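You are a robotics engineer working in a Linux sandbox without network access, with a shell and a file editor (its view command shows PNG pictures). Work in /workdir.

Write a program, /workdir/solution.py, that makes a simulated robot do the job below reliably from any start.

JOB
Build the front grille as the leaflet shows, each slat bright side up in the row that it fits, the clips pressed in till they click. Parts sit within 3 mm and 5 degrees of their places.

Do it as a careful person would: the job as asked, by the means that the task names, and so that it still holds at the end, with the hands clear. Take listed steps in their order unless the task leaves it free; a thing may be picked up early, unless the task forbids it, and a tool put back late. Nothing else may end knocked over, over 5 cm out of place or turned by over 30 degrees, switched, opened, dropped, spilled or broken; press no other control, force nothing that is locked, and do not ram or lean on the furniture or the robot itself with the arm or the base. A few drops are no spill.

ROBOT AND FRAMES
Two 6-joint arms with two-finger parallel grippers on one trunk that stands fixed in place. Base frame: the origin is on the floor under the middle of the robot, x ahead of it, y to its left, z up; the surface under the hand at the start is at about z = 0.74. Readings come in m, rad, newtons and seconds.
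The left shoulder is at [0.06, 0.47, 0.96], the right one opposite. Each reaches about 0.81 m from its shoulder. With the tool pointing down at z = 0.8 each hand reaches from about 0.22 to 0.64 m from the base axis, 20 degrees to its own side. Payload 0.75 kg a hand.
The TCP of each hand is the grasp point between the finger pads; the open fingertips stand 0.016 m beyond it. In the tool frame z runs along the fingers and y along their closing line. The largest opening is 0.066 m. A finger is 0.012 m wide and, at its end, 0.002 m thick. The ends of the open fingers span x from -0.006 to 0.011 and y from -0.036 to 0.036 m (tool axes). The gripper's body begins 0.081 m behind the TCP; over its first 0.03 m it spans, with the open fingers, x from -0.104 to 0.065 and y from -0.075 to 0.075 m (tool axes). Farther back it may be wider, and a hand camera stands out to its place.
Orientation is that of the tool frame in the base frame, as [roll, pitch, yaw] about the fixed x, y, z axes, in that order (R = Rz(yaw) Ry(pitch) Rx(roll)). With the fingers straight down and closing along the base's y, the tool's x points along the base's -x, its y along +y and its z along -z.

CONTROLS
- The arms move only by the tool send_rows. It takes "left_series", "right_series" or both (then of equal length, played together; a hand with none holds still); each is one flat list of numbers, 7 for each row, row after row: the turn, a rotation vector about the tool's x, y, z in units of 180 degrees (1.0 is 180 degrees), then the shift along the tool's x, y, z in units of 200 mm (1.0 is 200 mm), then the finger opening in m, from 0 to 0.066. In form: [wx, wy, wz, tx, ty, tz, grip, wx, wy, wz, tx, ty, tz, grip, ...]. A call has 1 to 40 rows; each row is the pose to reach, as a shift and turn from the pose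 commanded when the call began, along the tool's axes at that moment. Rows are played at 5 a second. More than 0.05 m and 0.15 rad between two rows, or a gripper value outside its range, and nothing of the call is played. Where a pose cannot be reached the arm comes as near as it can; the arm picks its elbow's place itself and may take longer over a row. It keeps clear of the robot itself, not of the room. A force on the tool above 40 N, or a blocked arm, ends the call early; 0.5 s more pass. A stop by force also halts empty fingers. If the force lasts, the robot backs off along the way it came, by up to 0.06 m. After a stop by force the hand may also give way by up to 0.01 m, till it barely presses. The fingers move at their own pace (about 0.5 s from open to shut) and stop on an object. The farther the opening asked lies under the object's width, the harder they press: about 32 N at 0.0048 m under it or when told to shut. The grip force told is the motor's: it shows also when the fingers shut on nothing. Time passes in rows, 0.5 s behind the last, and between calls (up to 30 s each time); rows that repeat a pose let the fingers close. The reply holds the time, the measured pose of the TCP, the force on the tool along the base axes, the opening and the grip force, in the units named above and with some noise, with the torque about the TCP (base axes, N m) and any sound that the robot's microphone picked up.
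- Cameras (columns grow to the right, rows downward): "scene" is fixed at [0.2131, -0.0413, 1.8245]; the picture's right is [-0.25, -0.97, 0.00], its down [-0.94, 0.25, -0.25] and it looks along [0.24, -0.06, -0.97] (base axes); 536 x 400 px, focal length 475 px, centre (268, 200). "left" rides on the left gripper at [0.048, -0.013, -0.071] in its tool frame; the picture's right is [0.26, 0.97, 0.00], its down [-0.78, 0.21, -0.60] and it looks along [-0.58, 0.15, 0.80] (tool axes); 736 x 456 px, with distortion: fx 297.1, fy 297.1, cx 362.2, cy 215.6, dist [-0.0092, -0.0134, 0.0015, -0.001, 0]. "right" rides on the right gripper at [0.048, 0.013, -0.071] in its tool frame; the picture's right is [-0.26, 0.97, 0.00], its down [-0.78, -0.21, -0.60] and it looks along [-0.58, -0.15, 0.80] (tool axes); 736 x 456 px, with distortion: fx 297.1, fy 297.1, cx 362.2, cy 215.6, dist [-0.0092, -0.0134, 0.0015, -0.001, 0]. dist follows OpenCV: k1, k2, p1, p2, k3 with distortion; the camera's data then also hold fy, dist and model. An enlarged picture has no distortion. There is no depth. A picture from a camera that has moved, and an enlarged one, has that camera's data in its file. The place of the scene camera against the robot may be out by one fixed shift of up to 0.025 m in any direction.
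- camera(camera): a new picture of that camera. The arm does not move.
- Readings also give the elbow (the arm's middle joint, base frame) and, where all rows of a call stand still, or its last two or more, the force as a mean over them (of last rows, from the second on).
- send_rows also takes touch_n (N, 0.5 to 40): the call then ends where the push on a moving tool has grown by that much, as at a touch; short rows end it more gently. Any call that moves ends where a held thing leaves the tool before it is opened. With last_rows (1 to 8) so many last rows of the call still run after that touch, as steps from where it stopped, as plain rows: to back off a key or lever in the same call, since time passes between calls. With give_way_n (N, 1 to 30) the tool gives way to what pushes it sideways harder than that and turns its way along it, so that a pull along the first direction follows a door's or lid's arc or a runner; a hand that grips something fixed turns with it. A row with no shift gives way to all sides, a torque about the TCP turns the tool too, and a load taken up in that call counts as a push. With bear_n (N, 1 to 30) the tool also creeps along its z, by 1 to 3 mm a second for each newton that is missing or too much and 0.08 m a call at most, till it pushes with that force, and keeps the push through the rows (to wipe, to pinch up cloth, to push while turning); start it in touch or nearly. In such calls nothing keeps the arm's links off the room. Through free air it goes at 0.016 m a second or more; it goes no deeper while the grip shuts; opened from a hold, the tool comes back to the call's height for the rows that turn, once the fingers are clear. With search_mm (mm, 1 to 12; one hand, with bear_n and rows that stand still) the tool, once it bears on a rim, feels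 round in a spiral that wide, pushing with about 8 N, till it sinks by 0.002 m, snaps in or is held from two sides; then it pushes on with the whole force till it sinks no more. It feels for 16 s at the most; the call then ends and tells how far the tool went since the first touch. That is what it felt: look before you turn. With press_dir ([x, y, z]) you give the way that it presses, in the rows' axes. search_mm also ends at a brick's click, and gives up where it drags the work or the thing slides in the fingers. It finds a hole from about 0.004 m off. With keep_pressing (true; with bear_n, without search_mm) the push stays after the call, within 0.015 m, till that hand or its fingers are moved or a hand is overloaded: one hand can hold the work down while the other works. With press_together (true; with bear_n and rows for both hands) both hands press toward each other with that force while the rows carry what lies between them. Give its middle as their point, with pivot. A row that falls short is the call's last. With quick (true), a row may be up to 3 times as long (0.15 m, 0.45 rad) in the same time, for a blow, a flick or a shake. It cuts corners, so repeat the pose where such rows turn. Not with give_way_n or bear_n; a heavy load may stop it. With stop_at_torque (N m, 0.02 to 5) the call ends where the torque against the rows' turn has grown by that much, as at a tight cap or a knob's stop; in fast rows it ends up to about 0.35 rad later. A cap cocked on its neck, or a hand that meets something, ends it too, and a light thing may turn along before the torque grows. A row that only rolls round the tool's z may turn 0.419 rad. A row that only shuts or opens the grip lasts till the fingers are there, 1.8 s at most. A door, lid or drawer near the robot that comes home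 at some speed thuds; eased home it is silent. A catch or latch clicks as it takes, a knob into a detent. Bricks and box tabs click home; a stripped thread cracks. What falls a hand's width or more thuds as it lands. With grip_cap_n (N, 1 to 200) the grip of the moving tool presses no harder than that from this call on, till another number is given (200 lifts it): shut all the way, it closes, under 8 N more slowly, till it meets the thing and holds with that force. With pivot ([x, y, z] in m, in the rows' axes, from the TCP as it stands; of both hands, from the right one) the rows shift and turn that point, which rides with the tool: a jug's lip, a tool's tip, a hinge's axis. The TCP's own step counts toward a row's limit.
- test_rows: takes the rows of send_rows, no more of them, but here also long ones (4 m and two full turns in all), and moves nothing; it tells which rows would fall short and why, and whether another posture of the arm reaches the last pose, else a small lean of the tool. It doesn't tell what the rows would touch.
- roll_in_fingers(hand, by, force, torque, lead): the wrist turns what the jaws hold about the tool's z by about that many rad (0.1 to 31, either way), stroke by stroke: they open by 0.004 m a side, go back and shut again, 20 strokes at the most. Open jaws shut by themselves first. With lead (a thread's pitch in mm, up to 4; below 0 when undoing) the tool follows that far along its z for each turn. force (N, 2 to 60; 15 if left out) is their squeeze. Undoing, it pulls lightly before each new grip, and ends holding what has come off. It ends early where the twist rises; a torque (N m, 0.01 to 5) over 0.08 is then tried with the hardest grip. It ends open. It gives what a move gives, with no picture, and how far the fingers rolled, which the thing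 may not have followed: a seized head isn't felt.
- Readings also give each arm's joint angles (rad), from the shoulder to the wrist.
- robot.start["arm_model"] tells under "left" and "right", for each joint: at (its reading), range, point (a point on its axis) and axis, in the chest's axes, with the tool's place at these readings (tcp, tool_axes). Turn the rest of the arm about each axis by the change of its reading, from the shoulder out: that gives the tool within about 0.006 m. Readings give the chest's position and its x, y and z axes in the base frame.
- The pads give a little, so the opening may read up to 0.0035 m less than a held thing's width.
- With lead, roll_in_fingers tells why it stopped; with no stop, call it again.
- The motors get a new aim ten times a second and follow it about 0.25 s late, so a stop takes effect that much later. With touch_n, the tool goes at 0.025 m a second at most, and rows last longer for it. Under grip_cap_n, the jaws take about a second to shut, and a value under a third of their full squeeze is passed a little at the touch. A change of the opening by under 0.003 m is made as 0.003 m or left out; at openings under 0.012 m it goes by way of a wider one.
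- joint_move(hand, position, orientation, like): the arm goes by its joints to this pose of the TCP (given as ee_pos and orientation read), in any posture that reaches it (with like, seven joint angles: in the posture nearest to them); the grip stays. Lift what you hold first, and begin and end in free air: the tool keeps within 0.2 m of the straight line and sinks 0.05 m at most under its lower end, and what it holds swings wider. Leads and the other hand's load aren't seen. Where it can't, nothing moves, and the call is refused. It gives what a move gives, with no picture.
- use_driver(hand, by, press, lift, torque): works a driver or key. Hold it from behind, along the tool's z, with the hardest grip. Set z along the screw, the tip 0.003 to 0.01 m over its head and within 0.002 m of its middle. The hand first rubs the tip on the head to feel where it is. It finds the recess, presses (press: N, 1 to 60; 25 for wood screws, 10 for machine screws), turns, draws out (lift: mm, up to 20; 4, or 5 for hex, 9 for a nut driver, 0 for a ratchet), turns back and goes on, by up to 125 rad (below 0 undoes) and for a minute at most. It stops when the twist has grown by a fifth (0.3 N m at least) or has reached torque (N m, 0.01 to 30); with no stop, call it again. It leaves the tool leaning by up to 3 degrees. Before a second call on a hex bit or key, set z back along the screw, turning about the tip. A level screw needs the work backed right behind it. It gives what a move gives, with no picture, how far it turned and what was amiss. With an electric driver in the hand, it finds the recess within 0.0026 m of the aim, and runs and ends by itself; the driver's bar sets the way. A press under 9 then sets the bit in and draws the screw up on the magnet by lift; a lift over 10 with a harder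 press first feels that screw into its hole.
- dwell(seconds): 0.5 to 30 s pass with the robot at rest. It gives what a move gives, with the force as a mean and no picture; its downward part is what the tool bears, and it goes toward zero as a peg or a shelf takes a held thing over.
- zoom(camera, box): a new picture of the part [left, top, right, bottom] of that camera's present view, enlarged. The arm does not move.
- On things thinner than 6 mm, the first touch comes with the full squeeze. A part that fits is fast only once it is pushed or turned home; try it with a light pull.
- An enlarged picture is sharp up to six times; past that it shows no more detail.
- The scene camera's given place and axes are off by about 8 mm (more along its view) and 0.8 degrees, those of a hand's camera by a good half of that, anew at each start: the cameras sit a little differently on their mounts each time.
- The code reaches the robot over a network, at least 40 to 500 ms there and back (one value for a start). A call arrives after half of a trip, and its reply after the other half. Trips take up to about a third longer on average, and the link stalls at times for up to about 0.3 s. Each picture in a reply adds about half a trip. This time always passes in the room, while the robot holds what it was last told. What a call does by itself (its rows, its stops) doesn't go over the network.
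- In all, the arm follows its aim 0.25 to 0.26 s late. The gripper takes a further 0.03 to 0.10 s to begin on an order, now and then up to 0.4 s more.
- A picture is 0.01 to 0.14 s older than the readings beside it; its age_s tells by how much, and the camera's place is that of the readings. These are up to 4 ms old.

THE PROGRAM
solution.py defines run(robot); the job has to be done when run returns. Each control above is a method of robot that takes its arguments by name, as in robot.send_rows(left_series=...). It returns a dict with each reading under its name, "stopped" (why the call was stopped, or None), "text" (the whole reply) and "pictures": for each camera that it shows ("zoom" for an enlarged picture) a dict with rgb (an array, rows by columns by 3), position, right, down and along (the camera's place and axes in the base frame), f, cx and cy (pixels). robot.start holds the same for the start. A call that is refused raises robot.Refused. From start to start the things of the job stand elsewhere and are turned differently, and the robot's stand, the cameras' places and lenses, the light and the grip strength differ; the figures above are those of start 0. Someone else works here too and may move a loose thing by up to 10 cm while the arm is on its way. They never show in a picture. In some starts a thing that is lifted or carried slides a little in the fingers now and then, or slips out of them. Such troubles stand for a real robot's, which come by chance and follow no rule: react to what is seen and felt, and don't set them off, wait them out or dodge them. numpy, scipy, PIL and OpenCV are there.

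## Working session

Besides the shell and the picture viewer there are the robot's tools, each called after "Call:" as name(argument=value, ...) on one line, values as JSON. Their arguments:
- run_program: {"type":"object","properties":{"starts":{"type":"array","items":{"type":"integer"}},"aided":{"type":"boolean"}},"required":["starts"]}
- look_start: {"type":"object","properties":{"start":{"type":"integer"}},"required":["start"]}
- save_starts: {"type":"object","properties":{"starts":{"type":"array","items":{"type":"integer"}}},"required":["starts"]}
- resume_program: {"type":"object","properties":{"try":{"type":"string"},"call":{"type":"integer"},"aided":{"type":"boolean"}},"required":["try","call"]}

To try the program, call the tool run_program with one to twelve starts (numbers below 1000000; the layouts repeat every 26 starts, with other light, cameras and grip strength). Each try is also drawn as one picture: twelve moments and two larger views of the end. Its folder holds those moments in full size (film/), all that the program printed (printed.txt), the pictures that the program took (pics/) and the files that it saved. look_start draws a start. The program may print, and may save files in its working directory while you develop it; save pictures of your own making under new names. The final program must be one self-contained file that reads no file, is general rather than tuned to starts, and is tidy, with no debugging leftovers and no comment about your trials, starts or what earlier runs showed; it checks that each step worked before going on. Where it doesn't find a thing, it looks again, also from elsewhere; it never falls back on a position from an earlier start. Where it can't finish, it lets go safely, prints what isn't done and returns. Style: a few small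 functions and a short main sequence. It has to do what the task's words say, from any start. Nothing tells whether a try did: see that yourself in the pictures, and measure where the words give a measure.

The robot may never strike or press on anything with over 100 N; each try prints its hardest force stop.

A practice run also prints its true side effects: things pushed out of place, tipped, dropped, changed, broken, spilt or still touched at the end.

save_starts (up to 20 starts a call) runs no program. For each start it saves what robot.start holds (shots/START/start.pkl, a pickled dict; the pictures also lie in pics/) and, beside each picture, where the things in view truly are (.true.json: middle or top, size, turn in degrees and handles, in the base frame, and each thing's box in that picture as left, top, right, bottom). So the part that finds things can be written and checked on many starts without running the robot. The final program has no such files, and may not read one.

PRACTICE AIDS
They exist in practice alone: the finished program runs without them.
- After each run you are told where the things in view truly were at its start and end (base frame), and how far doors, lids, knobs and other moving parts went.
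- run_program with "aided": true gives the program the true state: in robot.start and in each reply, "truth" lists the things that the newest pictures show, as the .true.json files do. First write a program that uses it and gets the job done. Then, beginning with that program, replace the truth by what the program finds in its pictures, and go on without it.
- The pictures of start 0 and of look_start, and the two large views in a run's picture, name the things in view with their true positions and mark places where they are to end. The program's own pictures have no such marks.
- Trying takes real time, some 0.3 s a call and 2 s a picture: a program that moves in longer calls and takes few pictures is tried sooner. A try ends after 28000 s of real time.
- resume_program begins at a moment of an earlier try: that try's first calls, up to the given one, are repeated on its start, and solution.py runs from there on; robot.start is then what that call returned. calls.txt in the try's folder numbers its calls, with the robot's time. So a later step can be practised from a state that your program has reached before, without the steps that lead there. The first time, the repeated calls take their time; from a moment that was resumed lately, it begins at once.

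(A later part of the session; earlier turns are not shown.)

```bash
cd /workdir; cat src/e_parts.py src/f_bench.py
```

```text
# ---------------------------------------------------------------- finding things

SLAT_LENGTHS = [0.330, 0.318, 0.306, 0.294, 0.282]
SURROUND_OUTER = np.array([[186, 95], [-186, 95], [-145, -95], [145, -95]]) / 1000
SURROUND_INNER = np.array([[155, 75], [-155, 75], [-123, -75], [123, -75]]) / 1000
SURROUND_HEIGHT = 0.015
RAILS = [np.r_[SURROUND_OUTER[[k - 1, k]], SURROUND_INNER[[k, k - 1]]] for k in range(4)]
SURROUND_SOLIDS = [prism(rail, 0, SURROUND_HEIGHT) for rail in RAILS]
CLIP_SOLIDS = [prism(circle(0.0087), 0, 0.0098), prism(circle(0.0031, 8), -0.026, 0)]
POSTS = 0.055 * np.outer([-1.5, -0.5, 0.5, 1.5], X)
STAND_SOLIDS = [prism(rectangle(0.103, 0.024), 0, 0.003)] + [prism(rectangle(0.0083, 0.0083), 0, 0.034) + p for p in POSTS]
REST_BARS = [rectangle(0.007, 0.095) + [x, 0] for x in (-0.085, 0.085)]
LEAFLET_SOLID = np.array([[x, y, z] for x, z in ((0, 0), (0.193, 0), (0.085, 0.275)) for y in (-0.21, 0.21)])


def spot(view, image, height, cell, polygons, yaws, area=AREA):
    """The score and the pose on the table of the best match for a shape at this height."""
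    score, T = next(best_matches(view, image, area, TABLE + height, cell, polygons, yaws, 0.012))
    return score, raised(T, -height)


def off_frame(view):
    return view.warmth + view.light / 2


def spot_frame(view, spread):
    """The frame's pose and the share of its outline that is borne out, for the best of the likely blots."""
    blots = best_matches(view, narrow(view, greyness(view), 0.3), AREA, TABLE + FRAME_HEIGHT / 2, 0.004,
                         [FRAME_OUTLINE], range(0, 360, 3), 0.012)
    guesses = [raised(T, -FRAME_HEIGHT / 2) @ turned(Z, spin) for _, T in itertools.islice(blots, 3) for spin in (0, 180)]
    return max((fit_outline(T, [view], frame_edges, off_frame, spread, (14, 6, 3, 3)) for T in guesses), key=lambda fit: fit[1])


def fit_stand(views, T, reach):
    return fit_outline(T, views, lambda view, T: silhouette(view, T, STAND_SOLIDS), lambda view: -view.warmth,
                       [0.003, 0.003, 0, 0, 0, 0.03], (reach, 3, 2), 0.002)[0]


def spot_stand(view):
    image = np.clip(4 * yellowness(view) - 1.6, 0, 1)
    score, T = spot(view, image, 0.005, 0.002, [STAND_SOLIDS[0][:4, :2]], range(0, 180, 3))
    return score, fit_stand([view], T, 5)


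def spot_rest(view):
    image = np.clip(np.nan_to_num(view.warmth) / usual(view, view.warmth) - 1, 0, 0.3) / 0.3
    return spot(view, image * (yellowness(view) < 0.55), 0.012, 0.002, REST_BARS, range(0, 180, 3))


def spot_leaflet(view, frame):
    """The leaflet's front edge beyond the frame, with table before it and paper behind it."""
    pale = np.clip(1.6 - 2 * yellowness(view) / usual(view, yellowness(view)), 0, 1)
    image, options = pale - narrow(view, pale, 0.05), []
    for yaw in range(-40, 41, 2):
        spots = apply(pose([0.72, 0, TABLE]) @ turned(Z, yaw), grid([-0.3, -0.7], [0.3, 0.7], 0, 0.004))
        strips = cv2.blur(np.nan_to_num(view.sample(image, view.project(spots))), (5, 105))
        rise = np.roll(strips, -3, axis=1) - np.roll(strips, 3, axis=1)
        score = (rise - spots[..., 0] + 0.7) * (abs(spots[..., :2] - [0.74, frame[1, 3]]) < [0.12, 0.25]).all(axis=2)
        options.append((score.max(), pose(spots.reshape(-1, 3)[score.argmax()]) @ turned(Z, yaw)))
    return max(options, key=lambda option: option[0])


def spot_surround(view):
    return spot(view, narrow(view, greyness(view), 0.07), SURROUND_HEIGHT, 0.004, RAILS, range(0, 360, 3))


def spot_slats(view, area=AREA):
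    """Rough poses and lengths of the grey bars in a view."""
    image, steps, found = narrow(view, greyness(view), 0.05), np.arange(-0.25, 0.25, 0.001), []
    for score, T in best_matches(view, image, area, TABLE + 0.024, 0.002, [rectangle(0.13, 0.004)],
                                 np.arange(0, 180, 1.5), min(0.02, 0.012 / view.T[2, 2] ** 2)):
        if score < 0.3:
            return found
        lines = apply(T, np.outer(steps, X) + 0.003 * np.outer([-1, 0, 1], Y)[:, None])
        bare = steps[~(view.sample(image, view.project(lines)).max(axis=0) > 0.5)]
        start, end = bare[bare < 0].max(initial=-1), bare[bare >= 0].min(initial=1)
        if 0.2 < end - start < 0.4:
            found.append((T @ pose((start + end) / 2 * X), end - start))


def spot_clips(view):
    """Rough places of small black things, the likeliest first."""
    image = narrow(view, np.nan_to_num(blackness(view), nan=1), 0.04) * np.isfinite(view.light)
    matches = best_matches(view, image, AREA, TABLE + 0.02, 0.002, [circle(0.007)], [0], 0.014)
    return [T[:3, 3] for score, T in itertools.islice(matches, 6) if score > 0.45 and T[0, 3] > 0.24]


def end_choices(views, T, width):
    """For each height, where the top of a bar along T's x axis may end, and how well that stands out in the views."""
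    def mean(x, y, long, wide):
        blurred = cv2.blur(colour, (round(long / cell) | 1, round(wide / cell) | 1))
        return np.roll(blurred, (-round(y / cell), -round(x / cell)), (0, 1))

    cell = 0.0004
    for height in np.arange(-0.018, 0.0201, 0.001):
        spots, scores = apply(T, grid([0.1, -0.018], [0.2, 0.018], height, cell)), []
        for view in views:
            colour = view.sample(view.colour, view.project(spots))
            hidden, colour = np.isnan(colour[..., 0]), np.nan_to_num(colour)
            inside = mean(-0.007, 0, 0.01, width - 0.001)
            left, right = (norm(inside - mean(-0.007, side * (width / 2 + 0.0012), 0.01, 0.002), axis=2) for side in (1, -1))
            edge = norm(mean(-0.0008, 0, 0.0012, width - 0.002) - mean(0.0008, 0, 0.0012, width - 0.002), axis=2)
            scores.append(np.where(cv2.dilate(np.uint8(hidden), np.ones((5, 9))), -9, (left * right * edge ** 2) ** (1 / 8)))
        total, spots = np.mean(scores, axis=0)[26:-26, 32:-8], spots[26:-26, 32:-8]
        yield total.max(), spots.reshape(-1, 3)[total.argmax()]


def bar_ends(views, T, width):
    """The scores and places of both ends of the bar's top; in doubt, the bar lies level."""
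    pairs = itertools.product(*(end_choices(views, T @ turned(Z, way), width) for way in (180, 0)))
    (a, start), (b, end) = max(pairs, key=lambda pair: pair[0][0] + pair[1][0] - 12 * abs(pair[0][1] - pair[1][1])[2])
    return np.array([a, b]), start, end


def measure_slat(views, T):
    """The pose and the nominal length of the slat whose top is near T; None if the views show none."""
    def shine(across):
        line = apply(T, np.outer(np.linspace(-0.1, 0.1, 20), X) + across * Y)
        return np.nanmedian([view.sample(view.light, view.project(line)[None]) / usual(view, view.light) for view in views])

    for view in views:
        view.colour = np.dstack([0.4 * view.light, view.warmth])
    (scores, start, end), wide = bar_ends(views, T, 0.01), bar_ends(views, T, 0.016)
    T, roll, depth = axes_along((start + end) / 2, end - start), 0, 0.007
    LOG('shine', round(shine(0), 2), np.round([*scores, *wide[0]], 1))
    if shine(0) < 0.4:
        roll, depth = 180, 0.008
        if wide[0].sum() > scores.sum() - 0.5:
            scores, start, end = wide
            T, depth = axes_along((start + end) / 2, end - start), 0.005
            roll = 90 * np.sign(shine(-0.006) - shine(0.006))
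    misses = np.abs(np.array(SLAT_LENGTHS) - 0.003 - norm(end - start))
    LOG('slat', mm(norm(end - start)), roll, mm(T[2, 3] - TABLE), mm(T[2, 0]))
    if misses.min() < 0.005 and scores.min() > 3.3:
        return T @ pose(-depth * Z) @ turned(X, roll), SLAT_LENGTHS[misses.argmin()]


def surround_edges(*_):
    outer, inner = (np.insert(corners, 2, SURROUND_HEIGHT, axis=1) for corners in (SURROUND_OUTER[::-1], SURROUND_INNER))
    return np.r_[outer, inner], np.r_[np.roll(outer, -1, axis=0), np.roll(inner, -1, axis=0)]


def clip_edges(view, T):
    return silhouette(view, T, [CLIP_SOLIDS[0], CLIP_SOLIDS[1] * [1, 1, 0.8] - 0.005 * Z])


def redness(view):
    return view.rgb[..., 0]


def measure_clips(views, near):
    """The poses of the clips around a point, the nearest first."""
    def black(points, radius):
        shades, seen = [], 0
        for view in views:
            size, pixels = 1 + int(2 * radius * view.f / norm(view.T[:3, 3] - near)), view.project(points)
            shades.append(view.sample(cv2.blur(np.nan_to_num(blackness(view), nan=0.8), (size, size)), pixels))
            seen += np.isfinite(view.sample(view.light, pixels))
        shades = np.nan_to_num(shades)
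        return (shades.min(axis=0) + shades.mean(axis=0)) / 2 * (seen >= 2)

    def fit(guess, outline, tilt):
        return fit_outline(guess @ pose(-0.005 * Z), views, outline, redness, [0.003] * 3 + [tilt, tilt, 0], (8, 4, 3, 3), 0.0015)

    spots = np.vstack([grid(near[:2] - 0.045, near[:2] + 0.045, TABLE + z, 0.0015) for z in np.arange(0.006, 0.044, 0.002)])
    scores, clips = black(spots, 0.007), []
    while scores.max() > 0.6:
        head = spots.reshape(-1, 3)[scores.argmax()]
        if head[2] > TABLE + 0.028:
            T, share = fit(pose(head), lambda view, T: silhouette(view, T, CLIP_SOLIDS[:1]), 0)
        else:
            lying = [pose(head) @ turned(Z, yaw) @ turned(Y, 80) for yaw in range(0, 360, 5)]
            shanks = np.array([apply(T, np.outer(np.linspace(-0.029, -0.009, 9), Z)) for T in lying])
            T, share = max(fit(lying[black(shanks, 0.002).mean(axis=1).argmax()], clip_edges, 0.15),
                           fit(pose(head) @ DOWN, clip_edges, 0.03), key=lambda option: option[1])
        LOG('clip', round(scores.max(), 2), round(share, 2), mm(T[:3, 3] - [0, 0, TABLE]), T[:3, 2].round(2))
        if share > 0.28 and share + scores.max() > 1.22:
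            clips.append(axes_along(T[:3, 3], -T[:3, 2]) @ turned(Y, -90) if abs(T[2, 2]) < 0.9 else T)
        scores[norm(spots[..., :2] - head[:2], axis=-1) < 0.016] = 0
    return sorted(clips, key=lambda T: norm(T[:2, 3] - near[:2]))


def measure_held(view, tool, held):
    """Where a clip lies in the fingers, from a side view; None if the view does not show it."""
    def match(image, polygons, cell, yaws):
        return next(best_matches(view, image, np.array([[-0.06] * 2, [0.06] * 2]), 0, cell, polygons, yaws, 0.002))

    low, high = np.percentile(redness(view), (3, 70))
    dark, side = np.clip(1 - 2 * (redness(view) - low) / (high - low), -0.5, 0.5), turned(X, 90)
    view.T = inv(tool @ side) @ view.T
    clear, fingers = match(dark, [FINGER_SIDE], 0.0002, np.arange(-3, 3.1, 0.5))
    view.T = inv(fingers) @ view.T
    dark[np.isnan(view.without(inv(side), finger_solids(0.01), 2).light)] = 0
    head = side @ pose(apply(inv(side) @ held, 0.005 * Z) * [1, 1, 0])
    shapes = [apply(inv(head) @ held, solid)[:, :2] for solid in CLIP_SOLIDS]
    shapes = [shape[ConvexHull(shape).vertices] for shape in shapes]
    rough = np.degrees(yaw_of(match(dark, shapes, 0.0006, range(0, 360, 4))[1]))
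    score, seen = match(dark, shapes, 0.0002, rough + np.arange(-4, 4.1, 0.5))
    LOG('held', round(clear, 2), round(score, 2), mm(step_to(inv(side) @ head, seen)[:2]), round(np.degrees(yaw_of(seen))), mm(fingers[:2, 3]))
    if clear > 0.55 and score > 0.35 and norm(apply(side, seen[:3, 3]) - TIP) < 0.03:
        return side @ seen @ inv(head) @ held
# ---------------------------------------------------------------- moving about

LIFT = 0.07
TABLE_TOP = Body([box([-1, -2, 0], [2, 2, TABLE])])
PLATFORM = Body([box([-1, -2, 0], [0.19, 2, 0.9])])
SLAT_GAZES = [pose(-0.055 * X), pose(0.055 * X)]
WIDE_GAZES = [pose(0.04 * Y) @ turned(X, -8), pose(-0.04 * Y) @ turned(X, 8)]
HAND_BOXES = np.array([[[-20, -76, -98], [20, 76, -70]], [[-40, -30, -200], [32, 30, -88]],
                       [[18, -26, -92], [65, 26, -68]], [[-118, -27, -137], [-38, 27, -92]]]) / 1000


@functools.lru_cache(maxsize=None)
def hand_body(width):
    return Body(finger_solids(width) + [box(*corners) for corners in HAND_BOXES])


def carried(arm, T):
    """The hand at T and what it holds, each with its pose."""
    return [(hand_body(round(arm.width, 3)), T)] + ([(arm.load.body, T @ inv(arm.grasp.pose))] if arm.load else [])


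def gaps(bodies, things):
    return np.array([min(gap(*body, *thing) for body in bodies) for thing in things])


class Bench:
    """Both arms, the cameras, and the things on the table, each a body with its pose."""

    def __init__(self, robot):
        self.robot, self.things = robot, {}
        self.arms = [Arm(robot, side) for side in ("left", "right")]
        self.scene_pose = camera_pose(robot.start["pictures"]["scene"])
        self.frame, self.grille = None, [prism(FRAME_OUTLINE, 0, FRAME_HEIGHT)]
        self.scene = self.earlier = self.stray = None
        for arm in self.arms:
            arm.jump(arm.parked)

    def other(self, arm):
        return self.arms[arm is self.arms[0]]

    def clicks(self):
        return sum(arm.clicks for arm in self.arms)

    def walls(self):
        """What a hand in transit has to keep clear of: everything low counts as a raised table."""
        leaflet = [self.things["leaflet"]] if "leaflet" in self.things else []
        return [(TABLE_TOP, pose(0.04 * Z)), (PLATFORM, np.eye(4))] + leaflet

    def travel(self, arm, q):
        """Takes the arm to q, by a higher and nearer way where the straight one is not free."""
        if q is None:
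            raise Trouble(f"a pose is out of the {arm.side} arm's reach")
        if arm.lost:
            with contextlib.suppress(self.robot.Refused):
                arm.jump(arm.goal)
        things, ends = self.walls() + carried(self.other(arm), self.other(arm).tool()), [arm.tool(arm.goal), arm.tool(q)]
        needed = np.min([gaps(carried(arm, T), things) for T in ends], axis=0).clip(max=0.025) - 0.002
        best = -0.012, None
        for rise, back in ((0, 0), (0.04, 0.01), (0.08, 0.04), (0.14, 0.02), (0.06, 0.1), (0.14, 0.1), (0.2, 0.15)):
            vias = [arm.solve(pose(rise * Z + back * unit((arm.shoulder - T[:3, 3]) * [1, 1, 0])) @ T) for T in ends]
            stops = [arm.goal] + [via for via in vias if via is not None and rise] + [q]
            path = [row for a, b in zip(stops, stops[1:]) for row in arm.swing(a, b)]
            spare = min((gaps(carried(arm, arm.tool(row)), things) - needed).min() for row in path)
            best = max(best, (spare, path), key=lambda option: option[0])
            if spare >= 0:
                break
        if rise: LOG('travel', arm.side, rise, back, round(best[0], 4))
        if best[1] is None:
            raise Trouble(f"there is no free way for the {arm.side} arm")
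        if not arm.follow(best[1]):
            raise Trouble(f"the {arm.side} arm was stopped: {arm.reply['stopped']}")

    def park(self, *arms):
        for arm in arms:
            if norm(arm.goal - arm.parked) > 0.01:
                self.travel(arm, arm.parked)

    def eye_posture(self, arm, eye, gaze):
        """The posture in which the camera is at eye, whose z axis lies this far off the fingers' way."""
        return arm.solve(eye @ DOWN @ turned(Y, gaze) @ pose(-arm.mount[:3, 3]))

    def is_free(self, arm, q):
        return gaps([(hand_body(OPEN), arm.tool(q))], self.walls()).min() > 0.012

    def look_from(self, arm, q):
        self.park(self.other(arm))
        arm.grip = OPEN
        self.travel(arm, q)
        arm.rest()
        return arm.unfingered(arm.look())

    def look_across(self, T, distance, shifts):
        """Views from above with T's x axis across the picture, one for each shift; the hand leans if it must."""
        point = T[:3, 3]
        arms = sorted(self.arms, key=lambda arm: norm(arm.shoulder - point))
        for lean, arm in itertools.product(np.arange(0, 0.8, 0.07), arms):
            above = pose(point, lean * unit(np.cross(point - arm.shoulder, Z))) @ pose(turn=yaw_of(T) * Z)
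            paths = [[self.eye_posture(arm, above @ shift @ turned(Z, spin) @ pose(distance * Z), 15) for shift in shifts]
                     for spin in (90, -90)]
            paths = [path for path in paths if all(q is not None and self.is_free(arm, q) for q in path)]
            if paths:
                return [self.look_from(arm, q) for q in min(paths, key=lambda path: abs(path[0][5] - arm.goal[5]))]
        LOG('cannot look at', point)
        return []

    def look_around(self, point, count=3):
        """Close views of a point, from directions that differ as much as the arms allow."""
        def cost(option):
            arm, q, way, strain = option
            likeness = sum(max(0, 0.55 - norm(way - other)) for _, _, other, _ in chosen)
            effort = (arm is not chosen[-1][0]) + 0.15 * norm(q - chosen[-1][1]) if chosen else 0
            return strain + 12 * likeness + effort

        options, chosen, grille = [], [], Body(self.grille)
        for arm, tilt, way, spin, gaze in itertools.product(self.arms, (17, 30, 42), range(0, 360, 30), range(0, 360, 45), (15, 33)):
            eye = pose(point) @ turned(Z, way) @ turned(Y, tilt) @ turned(Z, spin) @ pose(0.17 * Z)
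            q = self.eye_posture(arm, eye, gaze)
            if q is not None:
                hidden = max(0, 0.006 - grille.distance(apply(inv(self.frame), np.linspace(point, eye[:3, 3], 30))))
                options.append((arm, q, eye[:3, 2], tilt / 20 + gaze / 40 + 5 * max(0, 0.9 - q[2]) + 400 * hidden))
        for _ in range(count):
            chosen += itertools.islice((option for option in sorted(options, key=cost) if self.is_free(*option[:2])), 1)
        LOG('around', *['%s %s %.1f %.2f;' % (a.side[0], w.round(2), s, q[2]) for a, q, w, s in chosen])
        return [self.look_from(arm, q) for arm, q, _, _ in sorted(chosen, key=lambda option: option[0].side)]

    def side_views(self, arm):
        """Enlarged views by the scene camera of the fingers from the side, against the bare table."""
        scene, options = self.scene, []
        points = grid([0.36, -0.6], [0.53, 0.61], TABLE + 0.19, 0.08).reshape(-1, 3)
        around = scene.project(points[:, None] + grid([-0.05] * 2, [0.05] * 2, 0, 0.005).reshape(-1, 3))
        clutter = np.nan_to_num(scene.sample(blackness(scene), around), nan=1).mean(axis=1)
        for (point, share), spin, side in itertools.product(zip(points, clutter), range(0, 360, 20), (90, -90)):
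            q = arm.solve(axes_along(point, scene.T[:3, 3] - point) @ turned(X, spin) @ turned(Z, side))
            if q is not None:
                options.append((10 * share ** 0.5 + 0.4 * norm(q - arm.goal) + 5 * max(0, q[4] - 1.5), q))
        self.park(self.other(arm))
        options.sort(key=lambda option: option[0])
        for _, q in options:
            if norm(q - arm.goal) > 0.6 and self.is_free(arm, q):
                self.travel(arm, q)
                arm.rest()
                size = np.array(scene.light.shape[::-1]) / 2
                middle = np.clip(scene.project(arm.tool()[:3, 3]) / 2, size / 11, size * 10 / 11)
                window = np.r_[middle - size / 12, middle + size / 12].round()
                yield View(self.robot.zoom(camera="scene", box=window.tolist())["pictures"]["zoom"], scene.T)

    def overview(self):
        """The scene camera's whole view, put together from four enlarged quarters."""
        self.park(*self.arms)
        height, width = (size // 2 for size in self.robot.start["pictures"]["scene"]["rgb"].shape[:2])
        quarters = [self.robot.zoom(camera="scene", box=[x, y, x + width, y + height])["pictures"]["zoom"]
                    for y in (0, height) for x in (0, width)]
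        a, b, c, d = (quarter["rgb"] for quarter in quarters)
        return View(dict(quarters[0], rgb=np.vstack([np.hstack([a, b]), np.hstack([c, d])])), self.scene_pose)

    def sightings(self):
        """The scene camera's view and then, for as long as more are asked for, the hands' views.

        The leaflet is blanked out, and so is the grille, but for what has changed on it since the step began.
        """
        def blanked(view, keep=False):
            view = view.without(self.frame, self.grille, 1, keep)
            return view.without(self.things["leaflet"][1], [LEAFLET_SOLID], 1) if "leaflet" in self.things else view

        self.scene = self.overview()
        self.earlier = self.earlier or self.scene
        if self.note_things(self.scene):
            self.measure_frame(self.look_across(self.frame, 0.27, SLAT_GAZES))
        yield blanked(self.scene, changes(self.scene, self.earlier))
        for y in sorted(np.arange(-0.6, 0.61, 0.12), key=abs):
            yield from map(blanked, self.look_across(pose([0.48, y, TABLE]), 0.33, [np.eye(4)]))

    def measure_frame(self, views):
        """Takes the frame's place from the views, and brings each of them into line with it."""
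        def fit(views):
            return fit_outline(self.frame, views, frame_edges, off_frame, [0.004, 0.004, 0, 0, 0, 0.02], (9, 4, 3, 3))

        frame, share = fit(views)
        LOG('frame', round(share, 2), mm(step_to(self.frame, frame)[[0, 1, 5]]))
        if share > 0.5:
            self.frame = frame
            for view in views:
                view.T = frame @ inv(fit([view])[0]) @ view.T

    def measure_stand(self, views):
        if "stand" in self.things:
            body, T = self.things["stand"]
            self.things["stand"] = body, fit_stand(views, T, 9)

    def note_things(self, view):
        """Notes where the larger things stand that a hand may meet; tells whether the frame has moved."""
        frame, share = spot_frame(view, [0.01, 0.01, 0, 0, 0, 0.05])
        moved = share > 0.5 and norm(step_to(self.frame, frame) * [1, 1, 0, 0, 0, 0.15]) > 0.005
        if moved:
            LOG('frame moved', mm(step_to(self.frame, frame)))
            self.frame = frame
        found = {"stand": (spot_stand(view), STAND_SOLIDS), "leaflet": (spot_leaflet(view, self.frame), [LEAFLET_SOLID]),
                 "rest": (spot_rest(view), [prism(bar, 0, 0.012) for bar in REST_BARS])}
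        LOG('things', round(share, 2), mm(step_to(self.frame, frame)[[0, 1, 5]]), np.round([v[0][0] for v in found.values()], 2))
        self.things = {name: (Body(solids), T) for name, ((score, T), solids) in found.items() if score > 0.15}
        return moved

    def set_up(self):
        """Ties the scene camera and both arms to the frame."""
        for _ in range(3):
            scene = self.overview()
            seen, _ = spot_frame(scene, [0.01, 0.01, 0.03, 0.01, 0.01, 0.05])
            self.frame = frame = pose([*seen[:2, 3], TABLE], yaw_of(seen) * Z)
            self.scene_pose = scene.T = frame @ inv(seen) @ scene.T
            self.note_things(scene)
            views = []
            for arm in self.arms:
                views.append(watch_honeycomb(self, arm, frame))
                self.park(arm)
            if not self.note_things(self.overview()) and all(len(v) >= 7 and calibrate(arm, v, frame) for arm, v in zip(self.arms, views)):
                for arm in self.arms:
                    find_fingers(self, arm)
                return
            self.arms = [Arm(self.robot, arm.side) for arm in self.arms]
            for arm in self.arms:
                arm.jump(arm.parked)
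        raise Trouble("the arms could not be calibrated on the frame")
```

```bash
cd /workdir; cat src/g_plan.py src/h_hands.py src/i_job.py src/x_dev.py src/x_full.py src/x_clips.py src/x_res.py
```

```text
# ---------------------------------------------------------------- planning grasps

TIP = np.array([0.0034, 0, 0.0157])
Grasp = collections.namedtuple("Grasp", "pose spot width cost")
Hold = collections.namedtuple("Hold", "arm grasp tool opening cost")


class Part:
    """A kind of part: its body, its grasps, and the turns after which it looks the same."""

    def __init__(self, solids, spins, entry=0.0, sway=(0, 0)):
        self.body, self.grasps = Body(solids), []
        self.twins = [turned(Z, spin) for spin in spins]
        self.entry, self.sway, self.is_clip = entry, sway, solids is CLIP_SOLIDS

    def add_grasps(self, spot, width, beyond, leans, cost):
        """Grasps that close along the spot's y axis, the fingertips reaching beyond it."""
        for lean in sorted({*leans, *np.negative(leans)}):
            self.grasps.append(Grasp(spot @ turned(Y, lean) @ DOWN @ pose(beyond * Z - TIP), spot[:3, 3], width, cost))


def slat_part(length):
    part = Part([box([-length / 2, -0.005, -0.008], [length / 2, 0.005, 0.008])], (0, 180), 0.016, (0.004, 0.002))
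    for x in (0, 0.035, -0.035, 0.07, -0.07):
        part.add_grasps(pose(x * X), 0.01, 0.005, (0, 12, 24, 33), 900 * x * x)
        for roll, width, beyond in ((90, 0.016, 0.0028), (-90, 0.016, 0.0028), (180, 0.01, 0.005)):
            part.add_grasps(pose(x * X) @ turned(X, roll), width, beyond, (0, 12, 24), 900 * x * x)
    return part


def surround_part():
    part = Part(SURROUND_SOLIDS, (0,), 0.007, (0.0025, 0.002))
    for x, y, spin in itertools.product((0, 0.035, -0.035), (0.085, -0.085), (0, 180)):
        part.add_grasps(pose([x, y, 0.0095]) @ turned(Z, spin), 0.02, 0.0025, (0, 12, 24, 33), 4000 * x * x)
    return part


def clip_part():
    part = Part(CLIP_SOLIDS, range(0, 360, 15), 0.025, (0.0014, 0.0014))
    for lean in (0, 12, 24, 33):
        part.add_grasps(pose((0.004 * np.sin(np.radians(lean)) - 0.0005) * Z), 0.017, 0, [lean], 0)
    part.add_grasps(pose(0.005 * Z), 0.017, 0.004, (42, 53, 65, 77, 90, 103, 113, 122), 1)
    part.add_grasps(pose(0.005 * Z), 0.017, 0.0015, (53, 65, 77, 90, 103), 8)
    part.add_grasps(pose(-0.013 * Z), 0.0066, 0.0045, (77, 90, 103, 113, 122, 140, 160, 180), 0)
    part.add_grasps(pose(-0.019 * Z), 0.0066, 0.003, (45, 60, 68, 90, 103, 113, 122), 3)
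    part.add_grasps(pose(0.005 * Z) @ turned(X, 90), 0.0098, -0.002, [0], 3)
    part.add_grasps(pose(-0.009 * Z) @ turned(X, 90), 0.038, 0.0025, [0], 4)
    return part


def shut_fingertips():
    """A spot to be touched with shut fingertips, as a part."""
    part = Part(CLIP_SOLIDS, range(0, 360, 15))
    part.add_grasps(np.eye(4), 0, 0, (0, 12, 24, 33), 0)
    for roll in (15, -15, 30, -30):
        part.add_grasps(turned(X, roll), 0, 0, (0, 24), 2)
    return part


def tightness(least_gap):
    return (max(0, 0.004 - least_gap) / 0.0015) ** 2


def holds(arms, part, T, things, spares, skews=(0 * Z,), held=None):
    """The best way for each arm to have each grasp on a part that lies at T.

    A hand that comes down turned by one of the skews turns the part as it shuts; a wide one may jam.
    With held, that grasp alone counts, and the joints may come closer to their limits.
    """
    found, leeway = [], LEEWAY / 2 if held else 0
    for arm, grasp in itertools.product(arms, [held] if held else part.grasps):
        options, wide = [], grasp.width > 0.015
        for twin, skew in itertools.product(part.twins, skews):
            spot = apply(T @ twin, grasp.spot)
            tool = pose(spot, skew) @ pose(-spot) @ T @ twin @ grasp.pose
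            ends = [arm.solve(raised(tool, height), leeway) if tool[2, 2] < -0.55 else None for height in (-0.005, LIFT)]
            if all(q is not None for q in ends):
                strain = 8 * (1 + tool[2, 2]) + 5 * max(0, 0.9 - ends[1][2]) + 0.1 * ends[0][5] ** 2
                awry = 10 * norm(skew) + 10 * (wide and skew.any())
                options.append((grasp.cost + strain + awry, tool, grasp.width + norm(skew) * (0.006 if wide else 0.014)))
        best = Hold(arm, grasp, None, None, 40)
        for cost, tool, width in sorted(options, key=lambda option: option[0]):
            for spare in spares:
                extra, opening = 400 * (spares[0] - spare), round(width + spare, 3)
                if cost + extra < best.cost:
                    least = gaps([(hand_body(width), tool) for width in (opening, grasp.width)], things + [(TABLE_TOP, pose(-0.002 * Z))]).min()
                    best = min(best, Hold(arm, grasp, tool, opening, cost + extra + tightness(least)), key=lambda h: h.cost)
        if best.tool is not None:
            found.append(best)
    return found


def meeting(bench, part, giver, taker):
    """Where one hand can pass the part to the other: the cost, and the poses of both hands."""
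    a, options = giver.grasp.pose, []
    for twin in part.twins:
        b = twin @ taker.grasp.pose
        if -0.75 < a[:3, 2] @ b[:3, 2] < 0.6:
            options.append((2 * abs(a[:3, 1] @ b[:3, 1]), b))
    best = 20, None
    for cost, b in sorted(options, key=lambda option: option[0]):
        if cost >= best[0]:
            break
        cost += tightness(gap(hand_body(round(giver.grasp.width + 0.008, 3)), a,
                              hand_body(round(taker.grasp.width + 0.012, 3)), b) - 0.001)
        leftward = unit(b[:3, 2] - a[:3, 2]) * np.sign(giver.arm.shoulder[1])
        middle, up = pose((a[:3, 3] + b[:3, 3]) / 2), -unit(a[:3, 2] + b[:3, 2])
        middle[:3, :3] = np.c_[np.cross(leftward, up), leftward, up]
        for pitch, roll, x, y in itertools.product((-15, -45), (0, 20, -20), (0.42, 0.48), (0, 0.08, -0.08)):
            T = pose([x, y, TABLE + 0.18]) @ turned(Y, pitch) @ turned(X, roll) @ inv(middle)
            tools = [(arm, T @ tool @ pose(-back * Z)) for arm, tool in ((giver.arm, a), (taker.arm, b)) for back in (0, 0.06)]
            if cost < best[0] and all(arm.solve(tool) is not None for arm, tool in tools):
                if gaps([(part.body, T)] + [(hand_body(0.03), tool) for _, tool in tools], bench.walls()).min() > 0.02:
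                    best = cost, (T @ a, T @ b)
    return best


def plan(bench, part, takes, puts):
    """The cheapest chain of holds from a take, by way of hand-overs, to a put; empty if there is none."""
    def offer(cost, chain):
        put = ends.get((chain[-1].arm, id(chain[-1].grasp)))
        heapq.heappush(queue, (cost + min(put.cost if put else np.inf, 8 + least), next(order), cost, chain))

    ends = {(put.arm, id(put.grasp)): put for put in sorted(puts, key=lambda put: -put.cost)}
    least, queue, order, reached = min((put.cost for put in puts), default=np.inf), [], itertools.count(), set()
    for take in takes:
        offer(take.cost, [take])
    while queue and queue[0][0] < 120:
        total, _, cost, chain = heapq.heappop(queue)
        key = chain[-1].arm, id(chain[-1].grasp)
        if key in reached:
            continue
        if chain[-1].tool is None:
            extra, tools = meeting(bench, part, *chain[-2:])
            if tools:
                offer(cost + extra, chain[:-1] + [chain[-1]._replace(tool=tools)])
        elif key in ends and cost + ends[key].cost <= total:
            LOG('plan', round(total, 1), *['%s %s %d c%.1f %s;' % (h.arm.side[0], mm(apply(h.grasp.pose, TIP)), np.degrees(np.arccos(-h.grasp.pose[2, 2])), h.cost, h.opening) for h in chain + [ends[key]]])
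            return chain + [ends[key]]
        else:
            reached.add(key)
            for grasp in part.grasps:
                offer(cost + 8 + grasp.cost, chain + [Hold(bench.other(key[0]), grasp, None, None, 0)])
    return []
# ---------------------------------------------------------------- handling parts

def close_on(arm, part, tool, grasp, slack=0.004):
    """Shuts the fingers for a grasp meant for the pose tool; the pads centre the part, the rest stays."""
    for force in (5, 200) if part.is_clip else (200,):
        arm.set_grip(0, grip_cap_n=force)
        LOG('grip', force, mm(arm.width), arm.reply[arm.side + '_finger_force'], arm.reply['t'])
    held = inv(grasp.pose)
    shift = step_to(held, inv(arm.tool()) @ tool @ held)
    LOG('closed', arm.side, mm(arm.width), mm(grasp.width), mm(shift))
    if arm.width < SHUT or abs(arm.width - grasp.width) > slack:
        arm.set_grip(min(OPEN, max(arm.width, grasp.width) + 0.008))
        return False
    arm.load, arm.grasp = part, grasp._replace(pose=inv(stepped(held, shift * [1, 0, 1, 0, 1, 0])))
    return True


def let_go(arm):
    arm.load = None
    arm.set_grip(max(arm.width, arm.grasp.width) + 0.009)


def check_grip(arm):
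    if arm.width < SHUT:
        arm.load = None
        raise Trouble("the part slipped out of the fingers")


def lifts_stand(bench, arm):
    """Whether the hand's camera sees the clip stand elsewhere than in its place on the table."""
    if "stand" not in bench.things:
        return False
    view = arm.look().without(bench.things["stand"][1], STAND_SOLIDS, 10)
    yellow = cv2.erode(np.uint8((yellowness(view) > 0.55) & (view.light > 30)), np.ones((3, 3)))
    LOG('stand', round(100 * yellow.mean(), 2))
    return yellow.mean() > 0.012


def approach(bench, arm, tool):
    """Brings the empty hand, open, to where its camera sees what the pose tool is meant for."""
    q = arm.solve(raised(tool, 0.04) @ pose(-0.05 * Z), LEEWAY / 2)
    return bench.look_from(arm, arm.solve(raised(tool, LIFT), LEEWAY) if q is None else q)


def pick(bench, part, T, take):
    arm, tool = take.arm, take.tool
    OUT.setdefault('confirm', []).append((len(arm.robot.log) + 3, part.body.solids, T, T))
    if not shows(approach(bench, arm, tool), T, part.body.solids[:1] if part.is_clip else part.body.solids):
        raise Trouble("the part is no longer where it was seen")
    OUT['confirm'][-1] = (len(arm.robot.log), part.body.solids, T, T)
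    arm.set_grip(take.opening)
    miss = arm.close_in(lambda: tool, -0.028 * Z)
    held = miss < 0.007 and close_on(arm, part, tool, take.grasp, 0.03 if part.is_clip else 0.004)
    arm.slide(raised(tool, LIFT), 0.008)
    if not held:
        raise Trouble("the fingers did not get hold of the part")
    check_grip(arm)
    if part.is_clip and lifts_stand(bench, arm):
        arm.slide(tool, 0.005)
        let_go(arm)
        arm.slide(raised(tool, LIFT), 0.008)
        raise Trouble("the stand came up with the clip")
    return arm


def inspect_clip(bench, arm):
    """Makes known how the clip lies in the fingers."""
    if not -0.002 < arm.width - arm.grasp.width < 0:
        raise Trouble("the clip is askew in the fingers")
    for view in itertools.islice(bench.side_views(arm), 3):
        check_grip(arm)
        OUT.setdefault('side', []).append((len(arm.robot.log), arm.tool(), arm.width, inv(arm.grasp.pose)))
        held = measure_held(view, arm.tool(), inv(arm.grasp.pose))
        if held is not None:
            arm.grasp = arm.grasp._replace(pose=inv(held))
            return
    raise Trouble("the clip is not to be seen in the fingers")


def hand_over(bench, giver, hold):
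    def target():
        giver.take(taker.reply)
        return giver.tool() @ inv(giving) @ taking

    part, taker, (giving, taking) = giver.load, hold.arm, hold.tool
    bench.park(taker)
    bench.travel(giver, giver.solve(giving))
    giver.rest()
    check_grip(giver)
    taker.set_grip(hold.grasp.width + 0.012)
    bench.travel(taker, taker.solve(target() @ pose(-0.06 * Z), LEEWAY))
    held = taker.close_in(target, 0.022 * taking[:3, 2]) < 0.004 and close_on(taker, part, target(), hold.grasp)
    leaver = giver if held else taker
    if held:
        let_go(giver)
    leaver.slide(leaver.tool(leaver.goal) @ pose(-0.05 * Z), 0.008)
    bench.park(leaver)
    if not held:
        raise Trouble("the other hand did not get hold of the part")
    return taker


def lower(arm, tool):
    """Lowers the held part, swaying it past the edges, till it is blocked; returns what is missing."""
    part, trace = arm.load, []
    corners = itertools.cycle(rectangle(*part.sway) @ (tool @ inv(arm.grasp.pose))[:3, :2].T)
    missing = step_to(tool, arm.tool())[:3]
    for height in np.arange(part.entry + 0.001, -0.006, -0.002):
        lag = missing[2] - height
        sway = (missing[2] > part.entry / 4) * (lag > 0.0045 if part.is_clip else np.clip(lag / 0.006, 1, 1.5))
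        arm.slide(pose(sway * next(corners) + height * Z) @ tool, 0.003)
        check_grip(arm)
        missing = step_to(tool, arm.tool())[:3]
        trace.append('%.1f,%.1f,%.1f' % tuple(mm(missing @ OUT['frame'][:3, :3] - part.is_clip * height * Z)))
        if missing[2] - height > (0.012 if not part.is_clip else 0.009 if missing[2] > part.entry / 4 else 0.004):
            break
    LOG('low', mm(missing[2]), *trace)
    return missing


def insert(bench, arm, tool):
    """Lowers the held part into its place and lets go, unless it is a clip that misses its hole."""
    bench.travel(arm, arm.solve(raised(tool, LIFT), LEEWAY))
    check_grip(arm)
    arm.settle(raised(tool, arm.load.entry + 0.006), tool)
    missing = lower(arm, tool)
    if not arm.load.is_clip or missing[2] < 0.011 and norm(missing[:2]) < 0.006:
        arm.slide(raised(tool, max(0, missing[2] - 0.003)))
        let_go(arm)
    arm.slide(raised(tool, LIFT), 0.008)


def set_down(bench, arm):
    """Lays what the hand holds, as flat as it can, on a bare spot of the table."""
    def lowered(tool):
        return raised(tool, TABLE + 0.001 - min(apply(T, body.points)[:, 2].min() for body, T in carried(arm, tool)))

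    things = [*bench.things.values(), (Body(bench.grille), bench.frame), (PLATFORM, np.eye(4))]
    taken, held = cv2.dilate(greyness(bench.scene), np.ones((25, 25))), inv(arm.grasp.pose)
    spots = grid([0.36, -0.64], [0.62, 0.66], 0, 0.04).reshape(-1, 3)
    flat = min((lowered(DOWN @ turned(Y, lean)) for lean in range(-39, 40, 3)),
               key=lambda tool: apply(tool @ held, arm.load.body.middle)[2] + 0.01 * tool[2, 2])
    for spot in spots[np.argsort(norm(spots - [0.46, 0.6 * arm.shoulder[1], 0], axis=1))]:
        for yaw in range(0, 360, 30):
            tool = pose(spot) @ turned(Z, yaw) @ flat
            above = arm.solve(raised(tool, LIFT))
            under = bench.scene.sample(taken, bench.scene.project(apply(tool @ held, arm.load.body.points))[None])
            if above is not None and arm.solve(tool) is not None and under.max() < 0.5 \
                    and gaps(carried(arm, tool), things).min() > 0.03:
                bench.travel(arm, above)
                arm.slide(tool, 0.008)
                let_go(arm)
                arm.slide(raised(tool, LIFT), 0.008)
                return
    raise Trouble("there is no bare spot to lay the part on")


def press(bench, T):
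    """Presses the head of the clip at T with shut fingertips till it clicks or bears the greatest force."""
    hold = min(holds(bench.arms, shut_fingertips(), raised(T, 0.008), [], [0]), key=lambda hold: hold.cost)
    arm, tool, clicks = hold.arm, hold.tool, bench.clicks()
    bench.park(bench.other(arm))
    bench.travel(arm, arm.solve(raised(tool, LIFT)))
    arm.set_grip(0)
    arm.settle(raised(tool, 0.022), tool)
    for depth in np.arange(0.002, 0.06, 0.004):
        arm.slide(raised(tool, -depth), 0.004)
        sunk, force = tool[2, 3] - arm.tool()[2, 3], arm.reply[arm.side + "_wrist_force"]
        if bench.clicks() > clicks or arm.lost or norm(force) > 37 or sunk > 0.0075:
            break
    LOG('press', mm(depth), mm(step_to(tool, arm.tool())[:3]), force, bench.clicks() - clicks)
    arm.slide(raised(tool, LIFT), 0.008)
    if bench.clicks() == clicks and sunk > 0.0075:
        raise Trouble("there is no clip in the hole")
# ---------------------------------------------------------------- the job

TRIES = 8
DECK = 0.024
TAPS = np.insert([[0, 0], [0, 0], *circle(0.0022, 5), *circle(0.004, 7)], 2, 0, axis=1)
HOLES = [[0.1517, 0.085], [-0.1517, 0.085], [0.1143, -0.085], [-0.1143, -0.085]]


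def move_part(bench, part, T, things, targets, chance):
    """Takes the part at T to whichever target is the easiest; returns that target's index."""
    def puts(arms, held=None):
        return [put for target in targets for put in holds(arms, part, target, fixed + things[:1], [0.009], held=held)]

    fixed = [*bench.things.values(), (PLATFORM, np.eye(4))]
    lying = part.is_clip and abs(T[2, 2]) < 0.9
    skews = [0.25 * (yaw * Z + tilt * T[:3, 1]) for yaw in range(-3, 4) for tilt in (-1, 0, 1)] if lying else [0 * Z]
    takes = [take._replace(cost=2.5 * take.cost + chance()) for take in holds(bench.arms, part, T, fixed + things, [0.012, 0.007], skews)]
    if not takes:
        raise Trouble("the part lies where no hand can take it")
    ends = puts(bench.arms)
    arm = pick(bench, part, T, (plan(bench, part, takes, ends) or sorted(takes, key=lambda take: take.cost))[0])
    taps = iter(TAPS)
    for _ in TAPS:
        if part.is_clip:
            inspect_clip(bench, arm)
        chain = plan(bench, part, [Hold(arm, arm.grasp, arm.tool(), None, 0)], ends + puts([arm], arm.grasp))
        if not chain:
            break
        if len(chain) > 2:
            arm = hand_over(bench, arm, chain[1])
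            continue
        insert(bench, arm, pose(next(taps)) @ chain[1].tool)
        if not arm.load:
            return np.argmin([norm((target - chain[1].tool)[:3, 3]) for target in targets])
    raise Trouble("the part does not get into its place")


def slat_guesses(bench, length):
    for view in bench.sightings():
        score, surround = spot_surround(bench.scene)
        view = view.without(surround, SURROUND_SOLIDS, 6) if score > 0.45 else view
        yield from (T for T, _ in sorted(spot_slats(view), key=lambda slat: abs(slat[1] - length)))


def look_at_bar(bench, guess, again=True):
    """Views centred on the bar at the guess, and the poses of that bar and of those beside it."""
    views = bench.look_across(guess, 0.25, SLAT_GAZES)
    if not views:
        return [], []
    bars = spot_slats(views[0].without(bench.frame, bench.grille, 1), guess[:2, 3] + [[-0.25], [0.25]])
    aside = [(abs(apply(inv(guess), T[:3, 3])[1]), T) for T, _ in bars]
    bar = next((T for distance, T in aside if distance < 0.015), guess)
    if again and norm((bar - guess)[:2, 3]) > 0.02:
        return look_at_bar(bench, bar, False)
    return views, [bar] + [T for distance, T in aside if distance < 0.06 and T is not bar]


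def find_slat(bench, length):
    """The pose and length of the slat of this length, and the other slats near it."""
    for guess in slat_guesses(bench, length):
        views, bars = look_at_bar(bench, guess)
        slats = [measure_slat(views, T) or (raised(T, -0.004), 0.3) for T in bars]
        for T, found in slats:
            if found == length:
                return T, length, [(slat_part(other).body, S) for S, other in slats if norm((S - T)[:3, 3]) > 0.008]
    raise Trouble("the slat is nowhere to be seen")


def slat_seat(bench, row):
    return bench.frame @ pose([0, 0.054 - 0.027 * row, 0.016])


def fit_slat(bench, row, chance):
    """Sets the slat into its row; one of another length that lies there is taken out instead."""
    T, length, neighbours = bench.stray or find_slat(bench, SLAT_LENGTHS[row])
    floor = Body([prism(FRAME_OUTLINE, 0, 0.008)]), bench.frame
    seats = [slat_seat(bench, row)] if length == SLAT_LENGTHS[row] else []
    move_part(bench, slat_part(length), T, [floor] + neighbours, seats, chance)


def slat_sits(bench, row):
    """Whether the right slat lies in this row, bright side up and with both ends down."""
    views = bench.look_across(slat_seat(bench, row), 0.27, SLAT_GAZES)
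    bench.measure_frame(views)
    seat, ends = slat_seat(bench, row), np.outer([-0.15, 0.15], X) + 0.007 * Z
    T, length = measure_slat(views, raised(seat, 0.012)) or (None, None)
    LOG('SEATED', length and mm(step_to(np.eye(4), inv(seat) @ T)))
    bench.stray = length and (T, length, [])
    return length == SLAT_LENGTHS[row] and norm(apply(T, ends) - apply(seat, ends), axis=1).max() < 0.006


def measure_surround(bench, guess, on_frame):
    """The surround's pose near the guess; None if it is not there."""
    views = bench.look_across(guess, 0.27, WIDE_GAZES)
    if views:
        T, share = fit_outline(guess, views, surround_edges, lambda view: -view.light if on_frame else view.warmth,
                               [0.01, 0.01, 0.004, 0.02, 0.02, 0.05], (14, 6, 3, 3))
        LOG('surround', round(share, 2), mm(step_to(guess, T)))
        return T if share > 0.55 else None


def find_surround(bench):
    if bench.stray is not None:
        return bench.stray
    for view in bench.sightings():
        score, guess = spot_surround(view)
        T = measure_surround(bench, guess, False) if score > 0.3 else None
        if T is not None:
            return T
    raise Trouble("the surround is nowhere to be seen")


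def fit_surround(bench, chance):
    T = find_surround(bench)
    deck = Body([prism(FRAME_OUTLINE, 0, DECK)]), bench.frame
    move_part(bench, surround_part(), T, [deck], [raised(bench.frame, DECK)], chance)


def surround_sits(bench):
    """Whether the surround lies flat on the deck; if so, the frame's place is taken from it."""
    T, bench.stray = measure_surround(bench, raised(bench.frame, DECK), True), None
    if T is None:
        return False
    heights = apply(T, prism(SURROUND_OUTER, 0, 0))[:, 2] - TABLE - DECK
    LOG('SEATED', mm(heights[:4]))
    if -0.007 < heights.min() and heights.max() < 0.0035:
        bench.frame = pose([*T[:2, 3], TABLE], yaw_of(T) * Z)
        return True
    if heights.mean() > 0:
        bench.stray = T
    return False


def find_clips(bench, chance):
    """The poses of a loose clip and of its neighbours."""
    for view in bench.sightings():
        for place in sorted(spot_clips(view), key=lambda place: 6 * (place[0] < 0.33) + chance()):
            views = bench.look_around(np.r_[place[:2], TABLE + 0.015])
            clips = views and measure_clips([view.without(bench.frame, bench.grille, 1) for view in views], place)
            if clips:
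                bench.measure_stand(views)
                return clips
    raise Trouble("no clip is to be seen")


def fit_clip(bench, holes, chance):
    """Sets a clip into one of the open holes and presses it home."""
    if not surround_sits(bench) and len(holes) == len(HOLES):
        return fit_surround(bench, chance)
    part, clips = clip_part(), sorted(find_clips(bench, chance), key=lambda T: T[2, 2] < 0.99)
    if clips[0][2, 2] > 0.99 and abs(clips[0][2, 3] - TABLE - 0.0335) < 0.003:
        clips[0][2, 3] = TABLE + 0.0365
    seats, clicks = [pose([*hole, DECK + SURROUND_HEIGHT + 0.004]) for hole in holes], bench.clicks()
    grille = Body([prism(FRAME_OUTLINE, 0, 0.029), prism(SURROUND_OUTER, 0, 0.036)]), bench.frame
    index = move_part(bench, part, clips[0], [grille] + [(part.body, T) for T in clips[1:]],
                      [bench.frame @ seat for seat in seats], chance)
    for count in range(3):
        if bench.clicks() == clicks and (count == 0 or surround_sits(bench)):
            press(bench, bench.frame @ seats[index])
    del holes[index]


def tried(action, *arguments):
    """The action's result; None if it ran into trouble."""
    try:
        return action(*arguments)
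    except Trouble as trouble:
        LOG('TROUBLE', trouble)


def free_hand(bench, arm):
    """Raises the hand if it is low, and lays down what it still holds."""
    arm.rest()
    if arm.tool()[2, 3] < TABLE + 0.06:
        arm.slide(raised(arm.tool(), 0.05), 0.008)
    if arm.load and arm.width > SHUT:
        set_down(bench, arm)
    arm.load = None


def attempt(bench, name, work, done):
    """Repeats a step, with more and more chance in its plan, till it is seen to be done."""
    rng = np.random.default_rng(0)
    bench.earlier = bench.stray = None
    for count in range(TRIES):
        LOG('=====', name, count)
        tried(work, lambda: rng.uniform(0, 3 * count))
        for arm in bench.arms:
            tried(free_hand, bench, arm)
            if arm.load:
                free_hand(bench, arm)
        if tried(done):
            return
    raise Trouble(f"{name} is not in place")


def fit_clips(bench):
    bench.grille += [prism(SURROUND_OUTER, 0, 0.04)] + [prism(circle(0.009) + hole, 0, 0.051) for hole in HOLES]
    holes = list(HOLES)
    for count in range(1, 5):
        attempt(bench, f"clip {count}", lambda chance: fit_clip(bench, holes, chance), lambda: len(holes) == 4 - count)
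    if bench.clicks() < 4:
        raise Trouble(f"only {bench.clicks()} clips have clicked")


def build(robot):
    bench = Bench(robot)
    bench.set_up()
    SAVE(bench)
    for row in range(5):
        attempt(bench, f"slat {row + 1}", lambda chance: fit_slat(bench, row, chance), lambda: slat_sits(bench, row))
    attempt(bench, "the surround", lambda chance: fit_surround(bench, chance), lambda: surround_sits(bench))
    fit_clips(bench)
    bench.park(*bench.arms)
import pickle
np.set_printoptions(precision=4, suppress=True, linewidth=200)
class Tap:
    def __init__(s, robot): s.robot, s.start, s.log = robot, robot.start, []; s.Refused = robot.Refused; s.truth = robot.start.get('truth'); _tap[:] = [s]; globals()['_log_file'] = 'log.txt'
    def __getattr__(s, name):
        def call(**kw):
            r = getattr(s.robot, name)(**kw)
            s.log.append((name, kw, {k: v for k, v in r.items() if k != 'pictures'})); s.pictures = r.get('pictures')
            if r.get('stopped'): LOG('STOP', name, r['stopped'])
            if r.get('truth'): s.truth = r['truth']
            return r
        return call
def tool(p, yaw=0, lean=0, leandir=0):
    a = np.radians(leandir)
    return pose(p, np.radians(lean) * np.array([np.sin(a), -np.cos(a), 0])) @ turned(Z, yaw) @ DOWN
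def park(arm):
    s = np.sign(arm.shoulder[1]); return np.array([s * 1.07, -0.1, 1.6, 0, 1.5, 0])
def slim(v):
    d = dict(v.__dict__); d.pop('rgb'); d.pop('light'); d.pop('warmth'); return d
LOGS = []
def LOG(*a):
    LOGS.append(' '.join(str(x) for x in a))
    if _log_file: open(_log_file, 'a').write('%s %s\n' % (len(_tap[0].log) if _tap else '', LOGS[-1]))
_log_file = None; _tap = []
def mm(x): return (np.asarray(x) * 1000).round(1)
OUT = {}
def SAVE(b): OUT['cal'] = {a.side: dict(base=a.base, offsets=a.offsets, mount=a.mount, tip=a.tip) for a in b.arms}; OUT['frame'] = b.frame; OUT['scene'] = b.scene_pose; OUT['given'] = {a.side: a.given_mount for a in b.arms}; OUT['shape'] = b.robot.start['pictures']['scene']['rgb'].shape
def truth(b, name):
    return [t for t in b.robot.truth or [] if name in t['name']]
def PEEK(arm):
    arm.look(); n = 'clip' if arm.load.body.radius < 0.05 else 'surround' if len(arm.load.twins) == 1 else 'grille slat'
    OUT.setdefault('peeks', []).append((len(arm.robot.log), arm.side, arm.tool(), arm.held, n, arm.robot.truth))
def run(robot):
    robot = Tap(robot)
    try: build(robot)
    except Trouble as t: print('NOT DONE', t)
    except Exception:
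        import traceback; t = traceback.format_exc(); LOG(t); print(t[-250:])
    finally:
        OUT['log'] = robot.log; pickle.dump(OUT, open('out.pkl', 'wb'))
def build(robot):
    bench = Bench(robot)
    bench.set_up()
    SAVE(bench)
    attempt(bench, "the surround", lambda chance: fit_surround(bench, chance), lambda: surround_sits(bench))
    fit_clips(bench)
    bench.park(*bench.arms)
TRIES = 6
def run(robot):
    robot = Tap(robot)
    try: build(robot)
    except Trouble as t: print('NOT DONE', t)
    except Exception:
        import traceback; t = traceback.format_exc(); LOG(t); print(t[-250:])
    finally:
        OUT['log'] = robot.log; pickle.dump(OUT, open('out.pkl', 'wb'))
def restore(robot):
    r = robot.send_rows(left_series=[0, 0, 0, 0, 0, 0, robot.start['left_grip_width']]) if 'left_ee_pos' in robot.start else robot.dwell(seconds=0.5)
    st = dict(r); st['pictures'] = {'scene': dict(rgb=np.zeros(ST['shape']))}
    for side in ('left', 'right'):
        T = pose(r[side + '_ee_pos'], Rotation.from_euler('xyz', r[side + '_orientation']).as_rotvec()) @ ST['given'][side]
        st['pictures'][side] = dict(position=T[:3, 3], right=T[:3, 0], down=T[:3, 1], along=T[:3, 2])
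    robot.start = st
    b = Bench.__new__(Bench); b.robot, b.things, b.frame, b.scene_pose = robot, {}, ST['frame'], ST['scene']
    b.arms = [Arm(robot, s) for s in ('left', 'right')]
    for a in b.arms:
        a.__dict__.update(ST['cal'][a.side]); a.jump(a.q)
    SAVE(b)
    return b
def run(robot):
    robot = Tap(robot)
    try: go(restore(robot))
    except Trouble as t: print('NOT DONE', t)
    except Exception:
        import traceback; t = traceback.format_exc(); LOG(t); print(t[-250:])
    finally:
        OUT['log'] = robot.log; pickle.dump(OUT, open('out.pkl', 'wb'))
```

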